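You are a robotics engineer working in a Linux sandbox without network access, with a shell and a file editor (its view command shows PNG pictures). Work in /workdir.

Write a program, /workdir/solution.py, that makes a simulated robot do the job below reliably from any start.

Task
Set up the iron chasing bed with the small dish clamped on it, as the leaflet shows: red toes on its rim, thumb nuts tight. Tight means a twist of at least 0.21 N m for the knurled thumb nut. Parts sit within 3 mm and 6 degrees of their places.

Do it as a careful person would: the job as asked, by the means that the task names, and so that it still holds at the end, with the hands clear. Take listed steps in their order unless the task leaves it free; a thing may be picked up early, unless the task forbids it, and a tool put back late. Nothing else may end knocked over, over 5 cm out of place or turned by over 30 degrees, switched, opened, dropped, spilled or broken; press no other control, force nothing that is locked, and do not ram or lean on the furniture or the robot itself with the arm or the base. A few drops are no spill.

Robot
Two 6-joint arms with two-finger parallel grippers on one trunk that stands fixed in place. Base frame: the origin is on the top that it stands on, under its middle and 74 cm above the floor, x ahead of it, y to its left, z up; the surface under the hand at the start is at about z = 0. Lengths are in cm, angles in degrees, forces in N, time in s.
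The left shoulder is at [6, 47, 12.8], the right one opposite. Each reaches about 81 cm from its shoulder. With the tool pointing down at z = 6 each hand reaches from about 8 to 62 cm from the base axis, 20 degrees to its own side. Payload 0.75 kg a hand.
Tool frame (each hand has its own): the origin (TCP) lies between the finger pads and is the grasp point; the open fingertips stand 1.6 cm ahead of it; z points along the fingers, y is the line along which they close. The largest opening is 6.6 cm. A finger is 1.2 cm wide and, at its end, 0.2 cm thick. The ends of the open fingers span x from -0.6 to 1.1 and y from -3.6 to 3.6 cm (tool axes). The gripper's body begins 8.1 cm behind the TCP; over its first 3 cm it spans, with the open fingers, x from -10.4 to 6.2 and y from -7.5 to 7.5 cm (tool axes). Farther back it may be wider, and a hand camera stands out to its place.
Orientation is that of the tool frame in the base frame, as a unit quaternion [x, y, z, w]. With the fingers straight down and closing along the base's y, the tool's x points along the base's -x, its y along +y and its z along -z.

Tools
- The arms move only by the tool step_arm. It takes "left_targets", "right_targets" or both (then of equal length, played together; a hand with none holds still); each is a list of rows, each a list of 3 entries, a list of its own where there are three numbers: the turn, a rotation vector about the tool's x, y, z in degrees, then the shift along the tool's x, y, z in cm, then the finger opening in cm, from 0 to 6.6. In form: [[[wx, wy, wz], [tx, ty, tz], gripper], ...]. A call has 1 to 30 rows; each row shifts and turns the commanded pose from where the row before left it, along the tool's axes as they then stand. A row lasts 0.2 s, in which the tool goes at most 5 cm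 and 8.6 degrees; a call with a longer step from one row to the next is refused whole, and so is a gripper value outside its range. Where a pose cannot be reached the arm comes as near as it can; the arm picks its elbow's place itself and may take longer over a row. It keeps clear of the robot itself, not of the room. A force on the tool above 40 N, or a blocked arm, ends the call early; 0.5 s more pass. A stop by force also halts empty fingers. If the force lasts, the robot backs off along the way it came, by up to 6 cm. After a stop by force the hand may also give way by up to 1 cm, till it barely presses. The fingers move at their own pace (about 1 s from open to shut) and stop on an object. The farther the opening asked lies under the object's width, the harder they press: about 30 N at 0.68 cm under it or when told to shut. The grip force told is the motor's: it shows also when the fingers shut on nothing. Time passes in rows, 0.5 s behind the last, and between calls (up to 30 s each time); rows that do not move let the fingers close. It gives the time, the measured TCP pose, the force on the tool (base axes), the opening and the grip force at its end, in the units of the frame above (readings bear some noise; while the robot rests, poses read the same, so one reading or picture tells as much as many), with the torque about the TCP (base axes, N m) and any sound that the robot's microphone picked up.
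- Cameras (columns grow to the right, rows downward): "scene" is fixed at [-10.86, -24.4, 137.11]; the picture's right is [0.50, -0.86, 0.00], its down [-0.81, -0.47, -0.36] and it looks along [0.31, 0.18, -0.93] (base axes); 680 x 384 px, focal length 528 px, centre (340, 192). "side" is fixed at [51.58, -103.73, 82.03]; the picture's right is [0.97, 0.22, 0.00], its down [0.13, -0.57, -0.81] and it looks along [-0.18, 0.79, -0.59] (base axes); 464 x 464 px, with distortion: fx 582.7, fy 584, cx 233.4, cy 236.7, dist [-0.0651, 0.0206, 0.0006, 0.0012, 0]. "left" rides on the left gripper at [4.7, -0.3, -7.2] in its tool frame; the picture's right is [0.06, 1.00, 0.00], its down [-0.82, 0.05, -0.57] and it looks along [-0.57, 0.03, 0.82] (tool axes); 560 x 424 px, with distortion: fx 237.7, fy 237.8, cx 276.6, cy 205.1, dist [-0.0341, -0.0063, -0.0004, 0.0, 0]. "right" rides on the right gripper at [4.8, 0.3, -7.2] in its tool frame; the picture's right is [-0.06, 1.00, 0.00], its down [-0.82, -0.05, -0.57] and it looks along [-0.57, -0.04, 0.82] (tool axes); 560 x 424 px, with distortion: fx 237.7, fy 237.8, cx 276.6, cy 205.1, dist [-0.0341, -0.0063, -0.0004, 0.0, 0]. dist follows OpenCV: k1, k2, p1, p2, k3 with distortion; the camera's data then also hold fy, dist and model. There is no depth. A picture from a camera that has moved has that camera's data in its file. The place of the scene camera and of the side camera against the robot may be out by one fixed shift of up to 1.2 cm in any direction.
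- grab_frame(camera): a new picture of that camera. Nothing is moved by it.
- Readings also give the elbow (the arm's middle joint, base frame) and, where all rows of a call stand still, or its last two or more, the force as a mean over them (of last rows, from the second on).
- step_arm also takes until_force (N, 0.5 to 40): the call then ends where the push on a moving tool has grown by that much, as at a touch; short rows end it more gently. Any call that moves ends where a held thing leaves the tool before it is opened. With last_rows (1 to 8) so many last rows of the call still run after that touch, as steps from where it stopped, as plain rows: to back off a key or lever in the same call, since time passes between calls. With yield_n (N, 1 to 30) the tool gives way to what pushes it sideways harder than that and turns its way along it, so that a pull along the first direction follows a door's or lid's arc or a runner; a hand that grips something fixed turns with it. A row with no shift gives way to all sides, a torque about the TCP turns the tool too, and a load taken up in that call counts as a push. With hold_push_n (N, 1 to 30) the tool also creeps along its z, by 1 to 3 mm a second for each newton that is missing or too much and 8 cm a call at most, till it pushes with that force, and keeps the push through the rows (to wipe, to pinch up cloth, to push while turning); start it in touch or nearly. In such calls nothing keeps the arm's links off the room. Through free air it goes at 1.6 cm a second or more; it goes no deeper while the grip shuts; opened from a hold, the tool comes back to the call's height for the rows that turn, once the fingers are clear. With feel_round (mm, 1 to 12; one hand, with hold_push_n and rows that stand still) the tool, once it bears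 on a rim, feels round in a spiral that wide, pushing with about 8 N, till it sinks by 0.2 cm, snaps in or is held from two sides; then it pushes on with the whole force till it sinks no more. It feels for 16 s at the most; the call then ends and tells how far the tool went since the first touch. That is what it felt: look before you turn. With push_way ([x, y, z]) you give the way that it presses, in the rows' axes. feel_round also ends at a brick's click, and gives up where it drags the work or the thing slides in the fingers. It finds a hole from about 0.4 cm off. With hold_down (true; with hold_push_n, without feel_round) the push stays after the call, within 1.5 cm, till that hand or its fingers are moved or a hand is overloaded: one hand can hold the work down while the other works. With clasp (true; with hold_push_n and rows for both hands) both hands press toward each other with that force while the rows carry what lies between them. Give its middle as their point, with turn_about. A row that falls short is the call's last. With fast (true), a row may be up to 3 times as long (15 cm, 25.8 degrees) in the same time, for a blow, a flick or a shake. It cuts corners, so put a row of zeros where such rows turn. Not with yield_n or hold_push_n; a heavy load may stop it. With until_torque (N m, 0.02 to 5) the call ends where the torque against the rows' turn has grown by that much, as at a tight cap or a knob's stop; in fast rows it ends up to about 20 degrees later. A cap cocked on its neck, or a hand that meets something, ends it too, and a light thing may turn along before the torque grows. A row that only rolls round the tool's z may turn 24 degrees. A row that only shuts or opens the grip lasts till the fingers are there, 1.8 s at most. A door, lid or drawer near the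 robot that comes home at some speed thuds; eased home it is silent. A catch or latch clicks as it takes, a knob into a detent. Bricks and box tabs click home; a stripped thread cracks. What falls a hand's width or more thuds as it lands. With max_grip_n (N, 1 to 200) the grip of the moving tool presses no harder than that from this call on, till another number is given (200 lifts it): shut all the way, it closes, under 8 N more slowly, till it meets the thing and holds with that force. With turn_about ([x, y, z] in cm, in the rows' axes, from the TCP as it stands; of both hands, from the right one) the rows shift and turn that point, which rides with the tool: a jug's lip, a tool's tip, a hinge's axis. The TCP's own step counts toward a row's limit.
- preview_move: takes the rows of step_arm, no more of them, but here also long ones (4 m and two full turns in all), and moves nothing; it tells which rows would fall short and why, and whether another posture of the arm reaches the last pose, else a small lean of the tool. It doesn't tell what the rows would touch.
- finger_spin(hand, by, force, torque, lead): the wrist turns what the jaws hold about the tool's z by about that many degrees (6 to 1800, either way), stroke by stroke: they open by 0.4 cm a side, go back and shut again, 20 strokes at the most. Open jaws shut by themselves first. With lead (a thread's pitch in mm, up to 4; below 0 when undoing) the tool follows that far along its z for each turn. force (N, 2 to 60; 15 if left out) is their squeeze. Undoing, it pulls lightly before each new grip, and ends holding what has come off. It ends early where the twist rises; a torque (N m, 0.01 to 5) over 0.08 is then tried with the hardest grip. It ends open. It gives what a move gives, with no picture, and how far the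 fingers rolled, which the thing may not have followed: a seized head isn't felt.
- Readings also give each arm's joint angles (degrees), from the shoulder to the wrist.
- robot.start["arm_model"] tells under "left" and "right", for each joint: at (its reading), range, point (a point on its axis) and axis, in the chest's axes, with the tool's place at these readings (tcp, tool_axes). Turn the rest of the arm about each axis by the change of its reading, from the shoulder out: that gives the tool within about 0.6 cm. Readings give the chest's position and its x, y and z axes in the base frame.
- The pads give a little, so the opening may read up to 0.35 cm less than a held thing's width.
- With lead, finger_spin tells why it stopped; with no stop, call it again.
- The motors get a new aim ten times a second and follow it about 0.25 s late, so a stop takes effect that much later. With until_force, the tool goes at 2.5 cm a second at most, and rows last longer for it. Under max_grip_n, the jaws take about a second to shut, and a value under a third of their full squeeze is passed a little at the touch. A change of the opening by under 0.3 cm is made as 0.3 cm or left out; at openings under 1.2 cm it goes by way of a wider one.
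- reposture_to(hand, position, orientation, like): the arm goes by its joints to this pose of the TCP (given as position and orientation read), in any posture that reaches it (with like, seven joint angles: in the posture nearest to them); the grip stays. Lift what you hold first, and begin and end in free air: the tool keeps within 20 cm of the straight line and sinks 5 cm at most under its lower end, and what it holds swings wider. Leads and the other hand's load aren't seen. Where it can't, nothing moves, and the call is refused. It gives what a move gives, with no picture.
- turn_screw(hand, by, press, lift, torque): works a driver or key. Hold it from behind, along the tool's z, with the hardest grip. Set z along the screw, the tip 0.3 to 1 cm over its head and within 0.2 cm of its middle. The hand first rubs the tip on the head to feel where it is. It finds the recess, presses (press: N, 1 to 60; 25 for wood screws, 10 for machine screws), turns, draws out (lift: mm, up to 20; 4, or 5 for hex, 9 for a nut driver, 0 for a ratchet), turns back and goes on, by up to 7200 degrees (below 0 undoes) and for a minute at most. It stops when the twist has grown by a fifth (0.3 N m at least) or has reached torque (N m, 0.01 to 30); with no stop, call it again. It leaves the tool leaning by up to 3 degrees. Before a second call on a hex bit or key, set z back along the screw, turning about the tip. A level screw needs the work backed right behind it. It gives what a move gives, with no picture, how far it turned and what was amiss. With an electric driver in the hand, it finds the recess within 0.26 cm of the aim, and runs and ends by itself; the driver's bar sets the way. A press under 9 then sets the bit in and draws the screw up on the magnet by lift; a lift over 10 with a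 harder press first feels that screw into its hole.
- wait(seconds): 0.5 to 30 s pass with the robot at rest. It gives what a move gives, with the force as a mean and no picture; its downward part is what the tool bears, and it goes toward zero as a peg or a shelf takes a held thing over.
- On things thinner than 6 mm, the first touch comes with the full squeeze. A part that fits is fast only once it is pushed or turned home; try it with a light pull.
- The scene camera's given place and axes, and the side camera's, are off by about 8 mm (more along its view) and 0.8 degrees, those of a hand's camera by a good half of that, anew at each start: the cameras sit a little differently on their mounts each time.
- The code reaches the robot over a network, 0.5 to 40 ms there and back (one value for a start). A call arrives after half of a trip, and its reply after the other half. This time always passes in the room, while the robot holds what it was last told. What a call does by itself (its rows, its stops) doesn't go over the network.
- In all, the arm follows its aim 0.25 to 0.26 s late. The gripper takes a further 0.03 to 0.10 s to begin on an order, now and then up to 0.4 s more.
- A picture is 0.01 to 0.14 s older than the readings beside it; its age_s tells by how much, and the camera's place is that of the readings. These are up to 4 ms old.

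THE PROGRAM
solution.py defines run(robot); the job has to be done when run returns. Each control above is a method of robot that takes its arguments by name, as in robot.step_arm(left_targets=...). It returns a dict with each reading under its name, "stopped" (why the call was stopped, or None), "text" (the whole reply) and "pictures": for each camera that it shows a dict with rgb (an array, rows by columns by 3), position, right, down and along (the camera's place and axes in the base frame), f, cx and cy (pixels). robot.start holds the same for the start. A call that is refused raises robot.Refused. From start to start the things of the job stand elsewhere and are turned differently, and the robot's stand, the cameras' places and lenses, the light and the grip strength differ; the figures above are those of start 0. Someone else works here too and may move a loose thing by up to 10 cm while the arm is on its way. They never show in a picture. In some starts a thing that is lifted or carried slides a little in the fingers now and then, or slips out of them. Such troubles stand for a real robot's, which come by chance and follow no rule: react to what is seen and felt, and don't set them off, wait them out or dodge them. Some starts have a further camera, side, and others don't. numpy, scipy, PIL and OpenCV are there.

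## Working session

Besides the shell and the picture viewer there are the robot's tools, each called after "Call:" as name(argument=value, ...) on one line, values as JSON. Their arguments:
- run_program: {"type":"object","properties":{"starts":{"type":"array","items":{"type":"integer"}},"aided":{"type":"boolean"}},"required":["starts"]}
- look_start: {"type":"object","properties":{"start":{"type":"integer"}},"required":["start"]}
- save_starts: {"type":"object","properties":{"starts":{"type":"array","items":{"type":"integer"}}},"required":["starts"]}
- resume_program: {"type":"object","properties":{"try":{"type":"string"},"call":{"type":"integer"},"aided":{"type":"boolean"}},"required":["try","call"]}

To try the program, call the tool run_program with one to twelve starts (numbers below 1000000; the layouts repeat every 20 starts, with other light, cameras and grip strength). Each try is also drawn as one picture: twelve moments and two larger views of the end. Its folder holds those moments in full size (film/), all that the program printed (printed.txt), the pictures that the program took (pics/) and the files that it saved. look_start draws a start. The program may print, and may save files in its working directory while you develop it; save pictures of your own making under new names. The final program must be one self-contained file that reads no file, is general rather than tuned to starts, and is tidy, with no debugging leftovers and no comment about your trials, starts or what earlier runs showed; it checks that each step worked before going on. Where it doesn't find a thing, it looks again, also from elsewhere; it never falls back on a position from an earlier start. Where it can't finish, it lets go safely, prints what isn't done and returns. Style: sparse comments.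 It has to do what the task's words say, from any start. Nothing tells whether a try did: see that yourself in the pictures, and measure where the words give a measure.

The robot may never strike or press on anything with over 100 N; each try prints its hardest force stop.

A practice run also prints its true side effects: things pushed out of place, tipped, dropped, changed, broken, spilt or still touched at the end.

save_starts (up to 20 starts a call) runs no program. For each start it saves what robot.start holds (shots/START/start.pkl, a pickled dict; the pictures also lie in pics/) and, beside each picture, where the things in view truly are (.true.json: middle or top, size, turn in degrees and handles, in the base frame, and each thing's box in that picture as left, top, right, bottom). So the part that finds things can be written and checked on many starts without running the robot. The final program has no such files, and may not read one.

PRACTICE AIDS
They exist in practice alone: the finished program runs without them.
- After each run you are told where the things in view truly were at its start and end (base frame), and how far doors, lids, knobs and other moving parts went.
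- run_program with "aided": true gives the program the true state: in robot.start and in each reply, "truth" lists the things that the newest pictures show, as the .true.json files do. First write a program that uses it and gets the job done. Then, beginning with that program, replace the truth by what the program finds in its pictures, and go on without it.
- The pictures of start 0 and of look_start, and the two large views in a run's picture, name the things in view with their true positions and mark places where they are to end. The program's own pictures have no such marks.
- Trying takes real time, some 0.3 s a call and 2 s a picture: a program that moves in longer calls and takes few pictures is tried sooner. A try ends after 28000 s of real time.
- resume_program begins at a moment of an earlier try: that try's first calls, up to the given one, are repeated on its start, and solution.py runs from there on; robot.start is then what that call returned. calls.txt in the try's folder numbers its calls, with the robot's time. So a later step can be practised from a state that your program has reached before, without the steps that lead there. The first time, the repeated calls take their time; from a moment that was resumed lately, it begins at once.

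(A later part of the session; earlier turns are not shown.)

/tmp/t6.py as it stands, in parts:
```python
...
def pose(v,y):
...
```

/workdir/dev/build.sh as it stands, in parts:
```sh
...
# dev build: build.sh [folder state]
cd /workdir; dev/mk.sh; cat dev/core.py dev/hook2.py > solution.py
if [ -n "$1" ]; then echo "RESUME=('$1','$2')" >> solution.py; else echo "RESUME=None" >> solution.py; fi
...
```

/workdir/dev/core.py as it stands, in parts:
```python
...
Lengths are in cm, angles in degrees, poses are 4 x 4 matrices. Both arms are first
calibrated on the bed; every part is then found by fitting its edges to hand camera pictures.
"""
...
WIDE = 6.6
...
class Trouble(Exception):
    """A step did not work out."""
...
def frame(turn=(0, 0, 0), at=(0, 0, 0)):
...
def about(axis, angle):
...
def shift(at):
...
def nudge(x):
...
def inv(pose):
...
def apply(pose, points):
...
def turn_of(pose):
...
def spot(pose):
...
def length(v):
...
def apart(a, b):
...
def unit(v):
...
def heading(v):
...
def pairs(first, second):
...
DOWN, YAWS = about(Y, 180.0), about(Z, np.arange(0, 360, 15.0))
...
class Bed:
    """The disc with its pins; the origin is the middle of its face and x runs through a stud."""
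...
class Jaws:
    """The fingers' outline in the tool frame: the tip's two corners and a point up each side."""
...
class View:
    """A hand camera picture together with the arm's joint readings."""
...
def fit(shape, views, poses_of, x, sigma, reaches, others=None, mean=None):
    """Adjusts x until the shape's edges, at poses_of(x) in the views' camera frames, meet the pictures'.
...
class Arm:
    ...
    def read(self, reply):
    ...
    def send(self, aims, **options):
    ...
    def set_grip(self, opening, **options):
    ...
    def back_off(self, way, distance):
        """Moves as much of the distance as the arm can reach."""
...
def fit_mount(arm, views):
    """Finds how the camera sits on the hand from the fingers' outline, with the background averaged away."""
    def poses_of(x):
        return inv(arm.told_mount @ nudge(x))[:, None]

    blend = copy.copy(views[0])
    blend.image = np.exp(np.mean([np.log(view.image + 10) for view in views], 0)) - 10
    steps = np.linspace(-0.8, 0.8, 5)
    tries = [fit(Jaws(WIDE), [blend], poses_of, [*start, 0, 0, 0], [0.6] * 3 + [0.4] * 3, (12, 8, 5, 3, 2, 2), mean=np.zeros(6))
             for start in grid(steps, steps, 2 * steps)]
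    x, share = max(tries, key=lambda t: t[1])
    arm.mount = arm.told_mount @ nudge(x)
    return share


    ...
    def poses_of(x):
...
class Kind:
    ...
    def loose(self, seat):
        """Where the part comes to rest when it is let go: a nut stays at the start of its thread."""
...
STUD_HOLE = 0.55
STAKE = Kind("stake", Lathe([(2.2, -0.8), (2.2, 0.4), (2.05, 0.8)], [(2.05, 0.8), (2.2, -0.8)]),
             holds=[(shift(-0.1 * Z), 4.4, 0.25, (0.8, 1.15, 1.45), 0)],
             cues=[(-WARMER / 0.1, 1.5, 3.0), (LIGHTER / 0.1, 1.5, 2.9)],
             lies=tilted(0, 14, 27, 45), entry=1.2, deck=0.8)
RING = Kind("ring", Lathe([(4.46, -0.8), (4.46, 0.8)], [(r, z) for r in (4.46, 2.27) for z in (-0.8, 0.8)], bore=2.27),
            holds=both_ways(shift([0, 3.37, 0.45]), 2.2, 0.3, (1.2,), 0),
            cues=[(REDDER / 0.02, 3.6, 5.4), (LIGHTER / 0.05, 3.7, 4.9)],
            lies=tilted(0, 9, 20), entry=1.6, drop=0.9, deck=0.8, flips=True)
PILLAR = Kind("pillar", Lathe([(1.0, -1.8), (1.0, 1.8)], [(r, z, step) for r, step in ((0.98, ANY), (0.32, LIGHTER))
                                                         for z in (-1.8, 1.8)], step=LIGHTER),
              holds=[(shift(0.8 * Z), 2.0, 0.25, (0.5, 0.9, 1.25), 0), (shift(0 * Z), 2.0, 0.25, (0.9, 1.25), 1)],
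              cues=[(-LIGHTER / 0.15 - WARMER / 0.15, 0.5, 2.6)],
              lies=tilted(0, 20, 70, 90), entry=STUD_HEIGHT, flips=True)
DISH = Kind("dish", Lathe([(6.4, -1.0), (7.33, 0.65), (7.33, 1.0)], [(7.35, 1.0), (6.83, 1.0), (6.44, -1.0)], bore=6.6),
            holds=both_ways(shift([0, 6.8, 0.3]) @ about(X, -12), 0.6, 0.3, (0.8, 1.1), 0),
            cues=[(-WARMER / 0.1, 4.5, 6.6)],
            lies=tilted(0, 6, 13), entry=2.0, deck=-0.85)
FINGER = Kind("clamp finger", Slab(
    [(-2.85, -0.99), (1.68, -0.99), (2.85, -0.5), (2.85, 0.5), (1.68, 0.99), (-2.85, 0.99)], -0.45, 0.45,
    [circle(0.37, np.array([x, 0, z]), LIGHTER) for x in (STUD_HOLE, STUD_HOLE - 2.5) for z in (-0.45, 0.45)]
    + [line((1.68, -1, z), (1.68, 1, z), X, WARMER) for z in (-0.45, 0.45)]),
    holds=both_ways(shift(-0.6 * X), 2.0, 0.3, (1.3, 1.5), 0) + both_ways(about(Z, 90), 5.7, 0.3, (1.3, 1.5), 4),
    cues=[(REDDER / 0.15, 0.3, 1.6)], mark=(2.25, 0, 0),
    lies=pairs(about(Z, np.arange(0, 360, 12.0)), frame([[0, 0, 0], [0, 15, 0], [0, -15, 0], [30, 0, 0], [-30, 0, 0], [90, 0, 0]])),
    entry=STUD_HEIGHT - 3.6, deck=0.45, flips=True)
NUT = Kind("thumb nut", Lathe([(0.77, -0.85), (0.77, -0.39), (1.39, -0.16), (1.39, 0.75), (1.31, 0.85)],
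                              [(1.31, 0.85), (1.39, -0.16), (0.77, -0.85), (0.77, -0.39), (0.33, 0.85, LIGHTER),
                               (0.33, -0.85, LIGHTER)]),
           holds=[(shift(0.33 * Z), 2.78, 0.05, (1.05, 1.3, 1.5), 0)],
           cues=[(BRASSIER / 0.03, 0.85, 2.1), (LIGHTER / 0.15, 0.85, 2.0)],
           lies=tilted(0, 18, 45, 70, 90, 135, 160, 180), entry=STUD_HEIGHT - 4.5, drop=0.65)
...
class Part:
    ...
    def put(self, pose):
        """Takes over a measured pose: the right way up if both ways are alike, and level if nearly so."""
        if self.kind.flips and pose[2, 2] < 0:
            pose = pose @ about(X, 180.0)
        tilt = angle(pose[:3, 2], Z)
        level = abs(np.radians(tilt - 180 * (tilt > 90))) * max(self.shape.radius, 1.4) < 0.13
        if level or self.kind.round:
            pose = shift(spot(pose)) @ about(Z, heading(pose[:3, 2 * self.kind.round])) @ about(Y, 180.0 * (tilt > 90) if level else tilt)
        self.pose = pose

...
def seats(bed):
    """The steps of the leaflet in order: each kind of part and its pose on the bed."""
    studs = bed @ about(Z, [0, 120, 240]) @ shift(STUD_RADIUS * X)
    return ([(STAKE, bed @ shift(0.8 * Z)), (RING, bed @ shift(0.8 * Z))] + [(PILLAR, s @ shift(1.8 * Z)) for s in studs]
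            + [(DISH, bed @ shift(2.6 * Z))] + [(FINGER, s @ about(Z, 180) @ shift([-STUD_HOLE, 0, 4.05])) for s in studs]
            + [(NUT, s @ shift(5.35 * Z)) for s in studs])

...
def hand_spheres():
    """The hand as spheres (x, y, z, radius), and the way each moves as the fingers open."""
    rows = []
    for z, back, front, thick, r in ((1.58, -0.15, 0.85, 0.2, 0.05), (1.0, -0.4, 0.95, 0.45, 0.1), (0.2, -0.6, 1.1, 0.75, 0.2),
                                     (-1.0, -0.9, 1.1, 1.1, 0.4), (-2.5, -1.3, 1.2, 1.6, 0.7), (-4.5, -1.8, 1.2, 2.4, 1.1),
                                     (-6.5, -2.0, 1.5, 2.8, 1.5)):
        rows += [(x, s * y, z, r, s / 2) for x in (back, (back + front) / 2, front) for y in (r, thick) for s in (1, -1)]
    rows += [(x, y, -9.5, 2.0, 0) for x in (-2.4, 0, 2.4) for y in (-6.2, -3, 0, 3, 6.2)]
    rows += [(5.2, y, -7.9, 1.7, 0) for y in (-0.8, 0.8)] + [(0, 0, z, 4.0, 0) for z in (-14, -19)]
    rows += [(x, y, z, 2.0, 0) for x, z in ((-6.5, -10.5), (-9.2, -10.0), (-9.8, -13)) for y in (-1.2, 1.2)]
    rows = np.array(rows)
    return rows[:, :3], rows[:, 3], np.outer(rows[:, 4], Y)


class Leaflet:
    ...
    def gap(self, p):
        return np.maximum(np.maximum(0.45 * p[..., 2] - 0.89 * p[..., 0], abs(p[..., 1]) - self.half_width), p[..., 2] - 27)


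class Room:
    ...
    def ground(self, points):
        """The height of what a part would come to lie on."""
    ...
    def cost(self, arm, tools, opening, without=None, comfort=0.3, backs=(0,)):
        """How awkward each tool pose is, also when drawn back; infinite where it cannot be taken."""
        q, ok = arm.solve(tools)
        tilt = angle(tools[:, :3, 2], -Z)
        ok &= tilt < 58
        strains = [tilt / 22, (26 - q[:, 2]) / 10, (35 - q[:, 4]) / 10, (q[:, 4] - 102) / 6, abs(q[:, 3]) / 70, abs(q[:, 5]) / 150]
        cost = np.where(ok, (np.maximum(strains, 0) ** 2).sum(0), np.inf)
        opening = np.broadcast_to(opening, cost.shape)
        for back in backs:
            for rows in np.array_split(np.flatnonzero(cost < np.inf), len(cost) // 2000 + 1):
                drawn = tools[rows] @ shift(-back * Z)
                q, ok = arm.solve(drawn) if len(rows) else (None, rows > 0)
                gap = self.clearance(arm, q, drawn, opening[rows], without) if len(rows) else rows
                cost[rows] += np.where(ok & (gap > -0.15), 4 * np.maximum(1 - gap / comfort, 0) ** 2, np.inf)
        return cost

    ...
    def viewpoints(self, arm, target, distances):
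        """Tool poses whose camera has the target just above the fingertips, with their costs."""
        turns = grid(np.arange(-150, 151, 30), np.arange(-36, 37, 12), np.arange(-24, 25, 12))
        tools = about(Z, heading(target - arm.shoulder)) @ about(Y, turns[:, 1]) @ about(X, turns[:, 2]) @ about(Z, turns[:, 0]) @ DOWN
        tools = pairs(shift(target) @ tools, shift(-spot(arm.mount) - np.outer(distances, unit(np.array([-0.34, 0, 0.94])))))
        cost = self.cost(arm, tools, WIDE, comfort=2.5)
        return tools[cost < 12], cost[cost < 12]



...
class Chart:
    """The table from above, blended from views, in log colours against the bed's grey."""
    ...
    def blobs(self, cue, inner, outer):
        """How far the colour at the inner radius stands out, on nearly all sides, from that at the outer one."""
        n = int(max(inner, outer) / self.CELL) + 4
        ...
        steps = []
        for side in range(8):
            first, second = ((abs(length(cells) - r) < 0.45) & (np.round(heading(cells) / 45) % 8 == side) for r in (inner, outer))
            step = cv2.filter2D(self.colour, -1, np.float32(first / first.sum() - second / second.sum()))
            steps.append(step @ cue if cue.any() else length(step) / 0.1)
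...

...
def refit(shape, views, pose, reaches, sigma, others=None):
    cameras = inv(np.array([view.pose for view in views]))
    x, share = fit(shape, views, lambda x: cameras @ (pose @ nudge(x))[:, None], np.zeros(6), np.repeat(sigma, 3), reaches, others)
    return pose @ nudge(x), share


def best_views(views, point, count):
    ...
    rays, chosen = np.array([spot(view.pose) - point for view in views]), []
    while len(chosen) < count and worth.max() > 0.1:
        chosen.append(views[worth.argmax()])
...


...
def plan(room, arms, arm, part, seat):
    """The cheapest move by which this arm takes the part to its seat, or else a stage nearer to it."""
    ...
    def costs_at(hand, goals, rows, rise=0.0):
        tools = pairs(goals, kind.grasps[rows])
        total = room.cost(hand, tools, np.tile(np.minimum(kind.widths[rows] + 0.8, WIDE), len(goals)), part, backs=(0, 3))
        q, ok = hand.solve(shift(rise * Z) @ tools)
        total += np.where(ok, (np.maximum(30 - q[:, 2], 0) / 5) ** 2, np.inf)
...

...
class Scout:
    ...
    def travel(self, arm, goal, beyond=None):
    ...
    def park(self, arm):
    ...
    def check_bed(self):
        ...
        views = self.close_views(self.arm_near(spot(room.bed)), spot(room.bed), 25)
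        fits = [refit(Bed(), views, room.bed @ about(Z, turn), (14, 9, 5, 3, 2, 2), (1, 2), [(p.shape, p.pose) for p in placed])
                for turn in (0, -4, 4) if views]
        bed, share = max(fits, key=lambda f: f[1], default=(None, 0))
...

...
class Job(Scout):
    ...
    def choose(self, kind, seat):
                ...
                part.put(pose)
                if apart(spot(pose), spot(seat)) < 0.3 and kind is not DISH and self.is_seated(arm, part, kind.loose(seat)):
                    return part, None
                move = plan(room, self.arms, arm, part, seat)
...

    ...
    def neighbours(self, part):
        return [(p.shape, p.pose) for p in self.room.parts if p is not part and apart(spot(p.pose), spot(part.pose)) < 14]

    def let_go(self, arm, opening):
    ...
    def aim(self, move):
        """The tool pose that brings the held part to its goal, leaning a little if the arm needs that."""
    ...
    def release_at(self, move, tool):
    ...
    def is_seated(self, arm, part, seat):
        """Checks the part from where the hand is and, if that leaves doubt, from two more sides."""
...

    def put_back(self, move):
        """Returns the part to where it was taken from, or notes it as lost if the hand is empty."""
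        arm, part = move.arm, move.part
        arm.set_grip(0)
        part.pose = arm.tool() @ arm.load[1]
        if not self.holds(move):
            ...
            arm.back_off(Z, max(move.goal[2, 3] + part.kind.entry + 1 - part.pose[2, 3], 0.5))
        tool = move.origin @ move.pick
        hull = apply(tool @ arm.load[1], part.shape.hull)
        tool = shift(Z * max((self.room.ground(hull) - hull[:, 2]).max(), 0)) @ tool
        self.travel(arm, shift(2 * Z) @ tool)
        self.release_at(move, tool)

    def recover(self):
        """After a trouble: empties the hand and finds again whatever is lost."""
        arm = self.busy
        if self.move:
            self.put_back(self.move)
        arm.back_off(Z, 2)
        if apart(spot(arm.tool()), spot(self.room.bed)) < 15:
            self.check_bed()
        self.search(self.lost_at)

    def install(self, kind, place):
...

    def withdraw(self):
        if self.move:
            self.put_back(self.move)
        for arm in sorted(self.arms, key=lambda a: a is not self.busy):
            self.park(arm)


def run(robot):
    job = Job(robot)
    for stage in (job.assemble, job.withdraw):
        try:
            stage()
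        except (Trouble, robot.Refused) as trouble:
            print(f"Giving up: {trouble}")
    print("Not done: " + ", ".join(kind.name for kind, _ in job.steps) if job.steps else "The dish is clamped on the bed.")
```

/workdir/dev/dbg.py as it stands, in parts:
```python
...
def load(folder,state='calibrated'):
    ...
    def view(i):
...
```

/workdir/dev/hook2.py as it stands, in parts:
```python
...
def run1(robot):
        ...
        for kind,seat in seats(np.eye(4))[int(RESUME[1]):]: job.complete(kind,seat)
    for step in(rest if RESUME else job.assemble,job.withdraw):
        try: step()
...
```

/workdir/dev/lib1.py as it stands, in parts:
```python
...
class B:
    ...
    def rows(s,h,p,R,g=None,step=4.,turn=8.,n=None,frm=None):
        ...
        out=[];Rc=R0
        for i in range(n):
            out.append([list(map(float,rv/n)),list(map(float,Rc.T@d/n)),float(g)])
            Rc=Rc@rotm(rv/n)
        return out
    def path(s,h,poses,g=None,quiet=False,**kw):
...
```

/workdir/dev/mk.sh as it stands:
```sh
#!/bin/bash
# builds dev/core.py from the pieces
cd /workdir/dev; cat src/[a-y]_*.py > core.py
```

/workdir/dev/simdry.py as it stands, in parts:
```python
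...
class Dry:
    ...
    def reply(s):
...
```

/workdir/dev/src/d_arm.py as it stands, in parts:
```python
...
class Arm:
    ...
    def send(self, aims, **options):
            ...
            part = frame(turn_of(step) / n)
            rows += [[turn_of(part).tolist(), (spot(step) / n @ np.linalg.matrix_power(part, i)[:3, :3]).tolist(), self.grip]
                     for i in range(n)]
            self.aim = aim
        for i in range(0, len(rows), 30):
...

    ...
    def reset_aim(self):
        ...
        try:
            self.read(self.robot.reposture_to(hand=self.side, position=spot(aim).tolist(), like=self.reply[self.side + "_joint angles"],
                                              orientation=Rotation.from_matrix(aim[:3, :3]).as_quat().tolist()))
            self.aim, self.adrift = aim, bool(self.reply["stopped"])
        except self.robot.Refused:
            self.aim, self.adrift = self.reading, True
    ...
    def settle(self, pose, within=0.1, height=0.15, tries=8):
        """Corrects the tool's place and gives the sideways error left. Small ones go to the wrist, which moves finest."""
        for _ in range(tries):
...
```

```bash
cd /workdir; cp -r dev/src dev/old/src_v2; python3 - <<'EOF'
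import re
def sub(path, old, new):
    s=open(path).read(); assert s.count(old)==1,(path,old,s.count(old)); open(path,'w').write(s.replace(old,new))
k='dev/src/k_job.py'
sub(k,'''    def put_back(self, move):
        """Returns the part to where it was taken from, or notes it as lost if the hand is empty."""
        arm, part = move.arm, move.part
        arm.set_grip(0)
''','''    def put_back(self):
        """Returns a held part to where it was taken from, or notes it as lost if the hand is empty."""
        if not self.move:
            return
        move, arm, part = self.move, self.move.arm, self.move.part
        arm.set_grip(0)
''')
sub(k,'''        tool = move.origin @ move.pick
        hull = apply(tool @ arm.load[1], part.shape.hull)
        tool = shift(Z * max((self.room.ground(hull) - hull[:, 2]).max(), 0)) @ tool
        self.travel(arm, shift(2 * Z) @ tool)
        self.release_at(move, tool)
''','''        tool = move.origin @ move.pick
        tool = shift(Z * max(-self.headroom(tool), 0)) @ tool
        self.travel(arm, shift(2 * Z) @ tool)
        self.release_at(move, tool)

    def put_down(self):
        """The last resort for a held part: it is set down right below the hand."""
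        if self.move:
            tool = self.move.arm.tool()
            self.release_at(self.move, shift(-Z * self.headroom(tool)) @ tool)

    def headroom(self, tool):
        """How high the held part is above the ground with the tool at this pose."""
        hull = apply(tool @ self.move.arm.load[1], self.move.part.shape.hull)
        return (hull[:, 2] - self.room.ground(hull)).min()
''')
sub(k,'''        if self.move:
            self.put_back(self.move)
        arm.back_off(Z, 2)
''','''        self.put_back()
        arm.back_off(Z, 2)
''')
sub(k,'''    def withdraw(self):
        if self.move:
            self.put_back(self.move)
        for arm in sorted(self.arms, key=lambda a: a is not self.busy):
            self.park(arm)


def run(robot):
    job = Job(robot)
    for stage in (job.assemble, job.withdraw):
        try:
            stage()
        except (Trouble, robot.Refused) as trouble:
            print(f"Giving up: {trouble}")
    print("Not done: " + ", ".join(kind.name for kind, _ in job.steps) if job.steps else "The dish is clamped on the bed.")
''','''    def withdraw(self):
        for attempt in (1, 2, 3):
            try:
                for arm in sorted(self.arms, key=lambda a: a is not self.busy):
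                    self.park(arm)
                return
            except Trouble as trouble:
                print(trouble)
                self.busy.back_off(Z, 3 * attempt)
        raise Trouble("the hands could not be parked")


def run(robot):
    job = Job(robot)
    for stage in (job.assemble, job.put_back, job.put_down, job.withdraw):
        try:
            stage()
        except (Trouble, robot.Refused) as trouble:
            print(f"Giving up: {trouble}")
    if job.steps:
        print("Not done: " + ", ".join(kind.name for kind, _ in job.steps))
    else:
        print("The dish is clamped on the bed.")
''')
sub('dev/src/h_find.py','worth.max() > 0.1','worth.max(initial=0) > 0.1')
sub('dev/hook2.py','job.assemble,job.withdraw)','job.assemble,job.put_back,job.put_down,job.withdraw)')
EOF
dev/mk.sh; awk 'length>120{print FILENAME": "FNR": "length}' dev/src/*.py; python3 -m pyflakes dev/core.py 2>&1 | head
```

```text
dev/src/d_arm.py: 79: 125
dev/src/d_arm.py: 103: 136
dev/src/d_arm.py: 148: 122
dev/src/e_calib.py: 30: 128
dev/src/f_parts.py: 65: 132
dev/src/f_parts.py: 89: 138
dev/src/f_parts.py: 102: 121
dev/src/f_parts.py: 103: 122
dev/src/g_room.py: 7: 127
dev/src/g_room.py: 8: 123
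dev/src/g_room.py: 10: 121
dev/src/g_room.py: 23: 124
dev/src/g_room.py: 108: 131
dev/src/g_room.py: 158: 135
dev/src/g_room.py: 159: 125
dev/src/h_find.py: 40: 131
dev/src/h_find.py: 56: 131
dev/src/i_plan.py: 47: 122
dev/src/j_scout.py: 148: 128
dev/src/k_job.py: 35: 124
dev/src/k_job.py: 65: 122
python3.13: No module named pyflakes
```

```bash
cd /workdir; cp dev/core.py /tmp/core_before.py; python3 - <<'EOF'
def sub(path, old, new):
    path='dev/src/'+path
    s=open(path).read(); assert s.count(old)==1,(path,old,s.count(old)); open(path,'w').write(s.replace(old,new))
sub('d_arm.py','''            rows += [[turn_of(part).tolist(), (spot(step) / n @ np.linalg.matrix_power(part, i)[:3, :3]).tolist(), self.grip]
                     for i in range(n)]
''','''            for i in range(n):
                offset = spot(step) / n @ np.linalg.matrix_power(part, i)[:3, :3]
                rows.append([turn_of(part).tolist(), offset.tolist(), self.grip])
''')
sub('d_arm.py','''        try:
            self.read(self.robot.reposture_to(hand=self.side, position=spot(aim).tolist(), like=self.reply[self.side + "_joint angles"],
                                              orientation=Rotation.from_matrix(aim[:3, :3]).as_quat().tolist()))
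''','''        pose = dict(position=spot(aim).tolist(), orientation=Rotation.from_matrix(aim[:3, :3]).as_quat().tolist())
        try:
            self.read(self.robot.reposture_to(hand=self.side, like=self.reply[self.side + "_joint angles"], **pose))
''')
sub('d_arm.py','''"""Corrects the tool's place and gives the sideways error left. Small ones go to the wrist, which moves finest."""''',
 '''"""Corrects the tool's place, finely by the wrist alone, and gives the sideways error that is left."""''')
sub('e_calib.py','''    tries = [fit(Jaws(WIDE), [blend], poses_of, [*start, 0, 0, 0], [0.6] * 3 + [0.4] * 3, (12, 8, 5, 3, 2, 2), mean=np.zeros(6))
''','''    sigma = [0.6] * 3 + [0.4] * 3
    tries = [fit(Jaws(WIDE), [blend], poses_of, [*start, 0, 0, 0], sigma, (12, 8, 5, 3, 2, 2), mean=np.zeros(6))
''')
sub('f_parts.py','''    lies=pairs(about(Z, np.arange(0, 360, 12.0)), frame([[0, 0, 0], [0, 15, 0], [0, -15, 0], [30, 0, 0], [-30, 0, 0], [90, 0, 0]])),
''','''    lies=pairs(about(Z, np.arange(0, 360, 12.0)),
               frame([[0, 0, 0], [0, 15, 0], [0, -15, 0], [30, 0, 0], [-30, 0, 0], [90, 0, 0]])),
''')
sub('f_parts.py','''            pose = shift(spot(pose)) @ about(Z, heading(pose[:3, 2 * self.kind.round])) @ about(Y, 180.0 * (tilt > 90) if level else tilt)
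''','''            tilt = 180.0 * (tilt > 90) if level else tilt
            pose = shift(spot(pose)) @ about(Z, heading(pose[:3, 2 * self.kind.round])) @ about(Y, tilt)
''')
sub('f_parts.py','''    return ([(STAKE, bed @ shift(0.8 * Z)), (RING, bed @ shift(0.8 * Z))] + [(PILLAR, s @ shift(1.8 * Z)) for s in studs]
            + [(DISH, bed @ shift(2.6 * Z))] + [(FINGER, s @ about(Z, 180) @ shift([-STUD_HOLE, 0, 4.05])) for s in studs]
            + [(NUT, s @ shift(5.35 * Z)) for s in studs])''','''    return [(STAKE, bed @ shift(0.8 * Z)),
            (RING, bed @ shift(0.8 * Z)),
            *[(PILLAR, stud @ shift(1.8 * Z)) for stud in studs],
            (DISH, bed @ shift(2.6 * Z)),
            *[(FINGER, stud @ about(Z, 180) @ shift([-STUD_HOLE, 0, 4.05])) for stud in studs],
            *[(NUT, stud @ shift(5.35 * Z)) for stud in studs]]''')
sub('g_room.py','''    for z, back, front, thick, r in ((1.58, -0.15, 0.85, 0.2, 0.05), (1.0, -0.4, 0.95, 0.45, 0.1), (0.2, -0.6, 1.1, 0.75, 0.2),
                                     (-1.0, -0.9, 1.1, 1.1, 0.4), (-2.5, -1.3, 1.2, 1.6, 0.7), (-4.5, -1.8, 1.2, 2.4, 1.1),
                                     (-6.5, -2.0, 1.5, 2.8, 1.5)):
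        rows += [(x, s * y, z, r, s / 2) for x in (back, (back + front) / 2, front) for y in (r, thick) for s in (1, -1)]
''','''    for z, back, front, thick, r in ((1.58, -0.15, 0.85, 0.2, 0.05), (1.0, -0.4, 0.95, 0.45, 0.1),
                                     (0.2, -0.6, 1.1, 0.75, 0.2), (-1.0, -0.9, 1.1, 1.1, 0.4),
                                     (-2.5, -1.3, 1.2, 1.6, 0.7), (-4.5, -1.8, 1.2, 2.4, 1.1),
                                     (-6.5, -2.0, 1.5, 2.8, 1.5)):
        rows += [(x, s * y, z, r, s / 2)
                 for x in (back, (back + front) / 2, front) for y in (r, thick) for s in (1, -1)]
''')
sub('g_room.py','''        return np.maximum(np.maximum(0.45 * p[..., 2] - 0.89 * p[..., 0], abs(p[..., 1]) - self.half_width), p[..., 2] - 27)
''','''        x, y, z = np.moveaxis(p, -1, 0)
        return np.maximum(np.maximum(0.45 * z - 0.89 * x, abs(y) - self.half_width), z - 27)
''')
sub('g_room.py','''        strains = [tilt / 22, (26 - q[:, 2]) / 10, (35 - q[:, 4]) / 10, (q[:, 4] - 102) / 6, abs(q[:, 3]) / 70, abs(q[:, 5]) / 150]
''','''        strains = [tilt / 22, (26 - q[:, 2]) / 10, (35 - q[:, 4]) / 10, (q[:, 4] - 102) / 6,
                   abs(q[:, 3]) / 70, abs(q[:, 5]) / 150]
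''')
sub('g_room.py','''        tools = about(Z, heading(target - arm.shoulder)) @ about(Y, turns[:, 1]) @ about(X, turns[:, 2]) @ about(Z, turns[:, 0]) @ DOWN
        tools = pairs(shift(target) @ tools, shift(-spot(arm.mount) - np.outer(distances, unit(np.array([-0.34, 0, 0.94])))))
''','''        leans = about(Z, heading(target - arm.shoulder)) @ about(Y, turns[:, 1]) @ about(X, turns[:, 2])
        backs = shift(-spot(arm.mount) - np.outer(distances, unit(np.array([-0.34, 0, 0.94]))))
        tools = pairs(shift(target) @ leans @ about(Z, turns[:, 0]) @ DOWN, backs)
''')
sub('h_find.py','''            first, second = ((abs(length(cells) - r) < 0.45) & (np.round(heading(cells) / 45) % 8 == side) for r in (inner, outer))
''','''            sector = np.round(heading(cells) / 45) % 8 == side
            first, second = ((abs(length(cells) - r) < 0.45) & sector for r in (inner, outer))
''')
sub('h_find.py','''    cameras = inv(np.array([view.pose for view in views]))
    x, share = fit(shape, views, lambda x: cameras @ (pose @ nudge(x))[:, None], np.zeros(6), np.repeat(sigma, 3), reaches, others)
''','''    def poses_of(x):
        return cameras @ (pose @ nudge(x))[:, None]

    cameras = inv(np.array([view.pose for view in views]))
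    x, share = fit(shape, views, poses_of, np.zeros(6), np.repeat(sigma, 3), reaches, others)
''')
sub('i_plan.py','''        total = room.cost(hand, tools, np.tile(np.minimum(kind.widths[rows] + 0.8, WIDE), len(goals)), part, backs=(0, 3))
''','''        opening = np.tile(np.minimum(kind.widths[rows] + 0.8, WIDE), len(goals))
        total = room.cost(hand, tools, opening, part, backs=(0, 3))
''')
sub('j_scout.py','''        fits = [refit(Bed(), views, room.bed @ about(Z, turn), (14, 9, 5, 3, 2, 2), (1, 2), [(p.shape, p.pose) for p in placed])
''','''        others = [(part.shape, part.pose) for part in placed]
        fits = [refit(Bed(), views, room.bed @ about(Z, turn), (14, 9, 5, 3, 2, 2), (1, 2), others)
''')
sub('k_job.py','''                if apart(spot(pose), spot(seat)) < 0.3 and kind is not DISH and self.is_seated(arm, part, kind.loose(seat)):
''','''                over_seat = apart(spot(pose), spot(seat)) < 0.3 and kind is not DISH
                if over_seat and self.is_seated(arm, part, kind.loose(seat)):
''')
sub('k_job.py','''        return [(p.shape, p.pose) for p in self.room.parts if p is not part and apart(spot(p.pose), spot(part.pose)) < 14]
''','''        near = [p for p in self.room.parts if p is not part and apart(spot(p.pose), spot(part.pose)) < 14]
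        return [(p.shape, p.pose) for p in near]
''')
# uniform blank lines before the section rules
import glob,re
for f in sorted(glob.glob('dev/src/[a-y]_*.py')):
    s=open(f).read().strip('\n')+'\n'
    open(f,'w').write(s if 'a_geo' in f else '\n\n'+s)
EOF
dev/mk.sh; awk 'length>120{print FILENAME": "FNR": "length}' dev/src/*.py
python3 - <<'EOF'
import ast,re
s=open('/workdir/dev/core.py').read(); t=ast.parse(s)
names=[n.name for n in ast.walk(t) if isinstance(n,(ast.FunctionDef,ast.ClassDef))]+[x.id for n in t.body if isinstance(n,ast.Assign) for x in ast.walk(n) if isinstance(x,ast.Name) and isinstance(x.ctx,ast.Store)]
attrs={n.attr for n in ast.walk(t) if isinstance(n,ast.Attribute) and isinstance(n.ctx,ast.Store)}
print([n for n in set(names)|attrs if len(re.findall(r'\b'+n+r'\b',s))<2])
for f in ast.walk(t):
    if isinstance(f,ast.FunctionDef):
        st={x.id for x in ast.walk(f) if isinstance(x,ast.Name) and isinstance(x.ctx,ast.Store)}|{a.arg for a in f.args.args}
        ld={x.id for x in ast.walk(f) if isinstance(x,ast.Name) and isinstance(x.ctx,ast.Load)}
        if st-ld-{'_','self'}: print(f.name,st-ld-{'_','self'})
EOF
cat dev/dryplan.py | head -60
```

```text
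[]
edges {'eye'}
edges {'eye'}
"plans all moves on true layouts with perfect arms"
import sys,types,pickle,json,glob,time; sys.path.insert(0,'/workdir/dev')
from core import *
np.set_printoptions(precision=1,suppress=True,linewidth=190)
NAMES={'stake':STAKE,'ring':RING,'pillar':PILLAR,'dish':DISH,'finger':FINGER,'nut':NUT}
def setup(n):
    r=types.SimpleNamespace(start=pickle.load(open(f'/workdir/shots/{n}/start.pkl','rb'))); T={}
    for f in glob.glob(f'/workdir/shots/{n}/pics/*.true.json'):
        j=json.load(open(f))
        for t in (j if isinstance(j,list) else j.get('things',j)): T[t['name'],tuple(t['centre'])]=t
    job=Job(r); room=job.room; room.floor=0
    for t in T.values():
        P=shift(t['centre'])@about(Z,t['yaw'])
        if 'chasing bed' in t['name']: room.bed=shift([*t['centre'][:2],2.8])@about(Z,(t['yaw']+90+60)%120-60)
        if 'board' in t['name']: room.board=shift(-.5*Z)@P@about(Z,90)
        if 'leaflet' in t['name']: room.leaflet=shift([t['centre'][0]-9.9,t['centre'][1],0])@about(Z,t['yaw']+90); room.sheet.half_width=21.6
    for t in T.values():
        k=NAMES.get(t['name'].split()[-1])
        if k:
            C=[shift(t['centre'])@about(radial(a),t['tilt'])@about(Z,t['yaw']) for a in range(0,360,10)]
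            if t['tilt']==90: C=[shift(t['centre'])@about(Z,t['yaw']+a)@about(X,90) for a in(0,90,180,270)]
            def sunk(P): h=apply(P,k.shape.hull); return (room.ground(h)-h[:,2]).max()
            room.parts.append(Part(k,min(C,key=lambda P:round(sunk(P),1))))
    return job
if __name__=='__main__':
  for n in map(int,sys.argv[1:]):
    job=setup(n); room=job.room; print('layout',n,spot(room.bed),len(room.parts)); t0=time.time()
    for kind,seat in seats(room.bed):
        loose=[p for p in room.parts if p.kind is kind and not p.placed]
        if not loose: continue
        part=min(loose,key=lambda p:apart(spot(p.pose),spot(seat))); out=f'  {kind.name} {spot(part.pose)} t{angle(part.pose[:3,2],Z):.0f}:'; big=False
        for _ in range(5):
            m=min(filter(None,[plan(room,job.arms,a,part,seat) for a in job.arms]),key=lambda m:m.cost,default=None)
            if not m: out+=' NO PLAN'; big=True; break
            P=part.pose@m.pick; D=m.goal@m.grasp; big|=m.cost>5
            out+=f' | {m.arm.side} {m.cost:.1f} {angle(P[:3,2],-Z):.0f}->{angle(D[:3,2],-Z):.0f}'+(f' q3 {m.arm.solve(D)[0][2]:.0f}' if m.final else f' to {spot(m.goal)}'); part.put(m.goal)
            if m.final: break
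        if big: print(out)
        part.placed=True; part.pose=seat
    print('  t',round(time.time()-t0))
```

```bash
cd /workdir; cat > /tmp/eq.py <<'EOF'
import sys,types,pickle,importlib.util,numpy as np
def load(p,n):
    s=importlib.util.spec_from_file_location(n,p); m=importlib.util.module_from_spec(s); s.loader.exec_module(m); return m
A,B=load('/tmp/core_before.py','A'),load('/workdir/dev/core.py','B')
class Ref(Exception): pass
outs=[]
for M in (A,B):
    sent=[]
    st=pickle.load(open('/workdir/shots/3/start.pkl','rb'))
    def rep(**k): sent.append(repr(sorted(k.items()))); raise Ref()
    def step(**k): sent.append(repr(k)); return dict(st,stopped=None,text='')
    r=types.SimpleNamespace(start=st,Refused=Ref,reposture_to=rep,step_arm=step)
    j=M.Job(r); room=j.room; room.floor=0; room.bed=M.shift([30,5,2.8]); room.leaflet=M.shift([50,5,0]); room.board=M.shift([30,5,0])
    o=[*room.viewpoints(j.left,np.array([30,5,2.8]),(20,25))]
    j.left.send([j.left.aim@M.frame([20,5,30],[4,9,1])])
    for k in M.KINDS:
        for t in ([0,2,40],[170,3,0],[50,20,10],[179,1,0]): o.append(M.Part(k,M.frame(t,[20,25,2])).pose)
    o+=[s for _,s in M.seats(room.bed)]
    p=M.Part(M.NUT,M.frame([90,0,0],[22,25,2.4])); room.parts.append(p)
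    m=M.plan(room,j.arms,j.left,p,M.seats(room.bed)[-1][1]); o+=[m.cost,m.goal,m.pick]
    j.left.grey=0; v=M.View(j.left,st['pictures']['left'],6.6); c=M.Chart([v],room,1.3); o.append(c.blobs(*M.NUT.cues[0])); o.append(M.refit(M.Bed(),[v],room.bed,(4,2),(1,2))[0])
    o.append(M.fit_mount(j.left,[v])); o.append(room.points)
    outs.append((o,sent))
print([np.allclose(a,b) for a,b in zip(outs[0][0],outs[1][0])].count(False), len(outs[0][0]), outs[0][1]==outs[1][1])
EOF
OMP_NUM_THREADS=1 python3 /tmp/eq.py && cp dev/core.py solution.py && python3 -c "import solution"
```

```text
0 45 True
```

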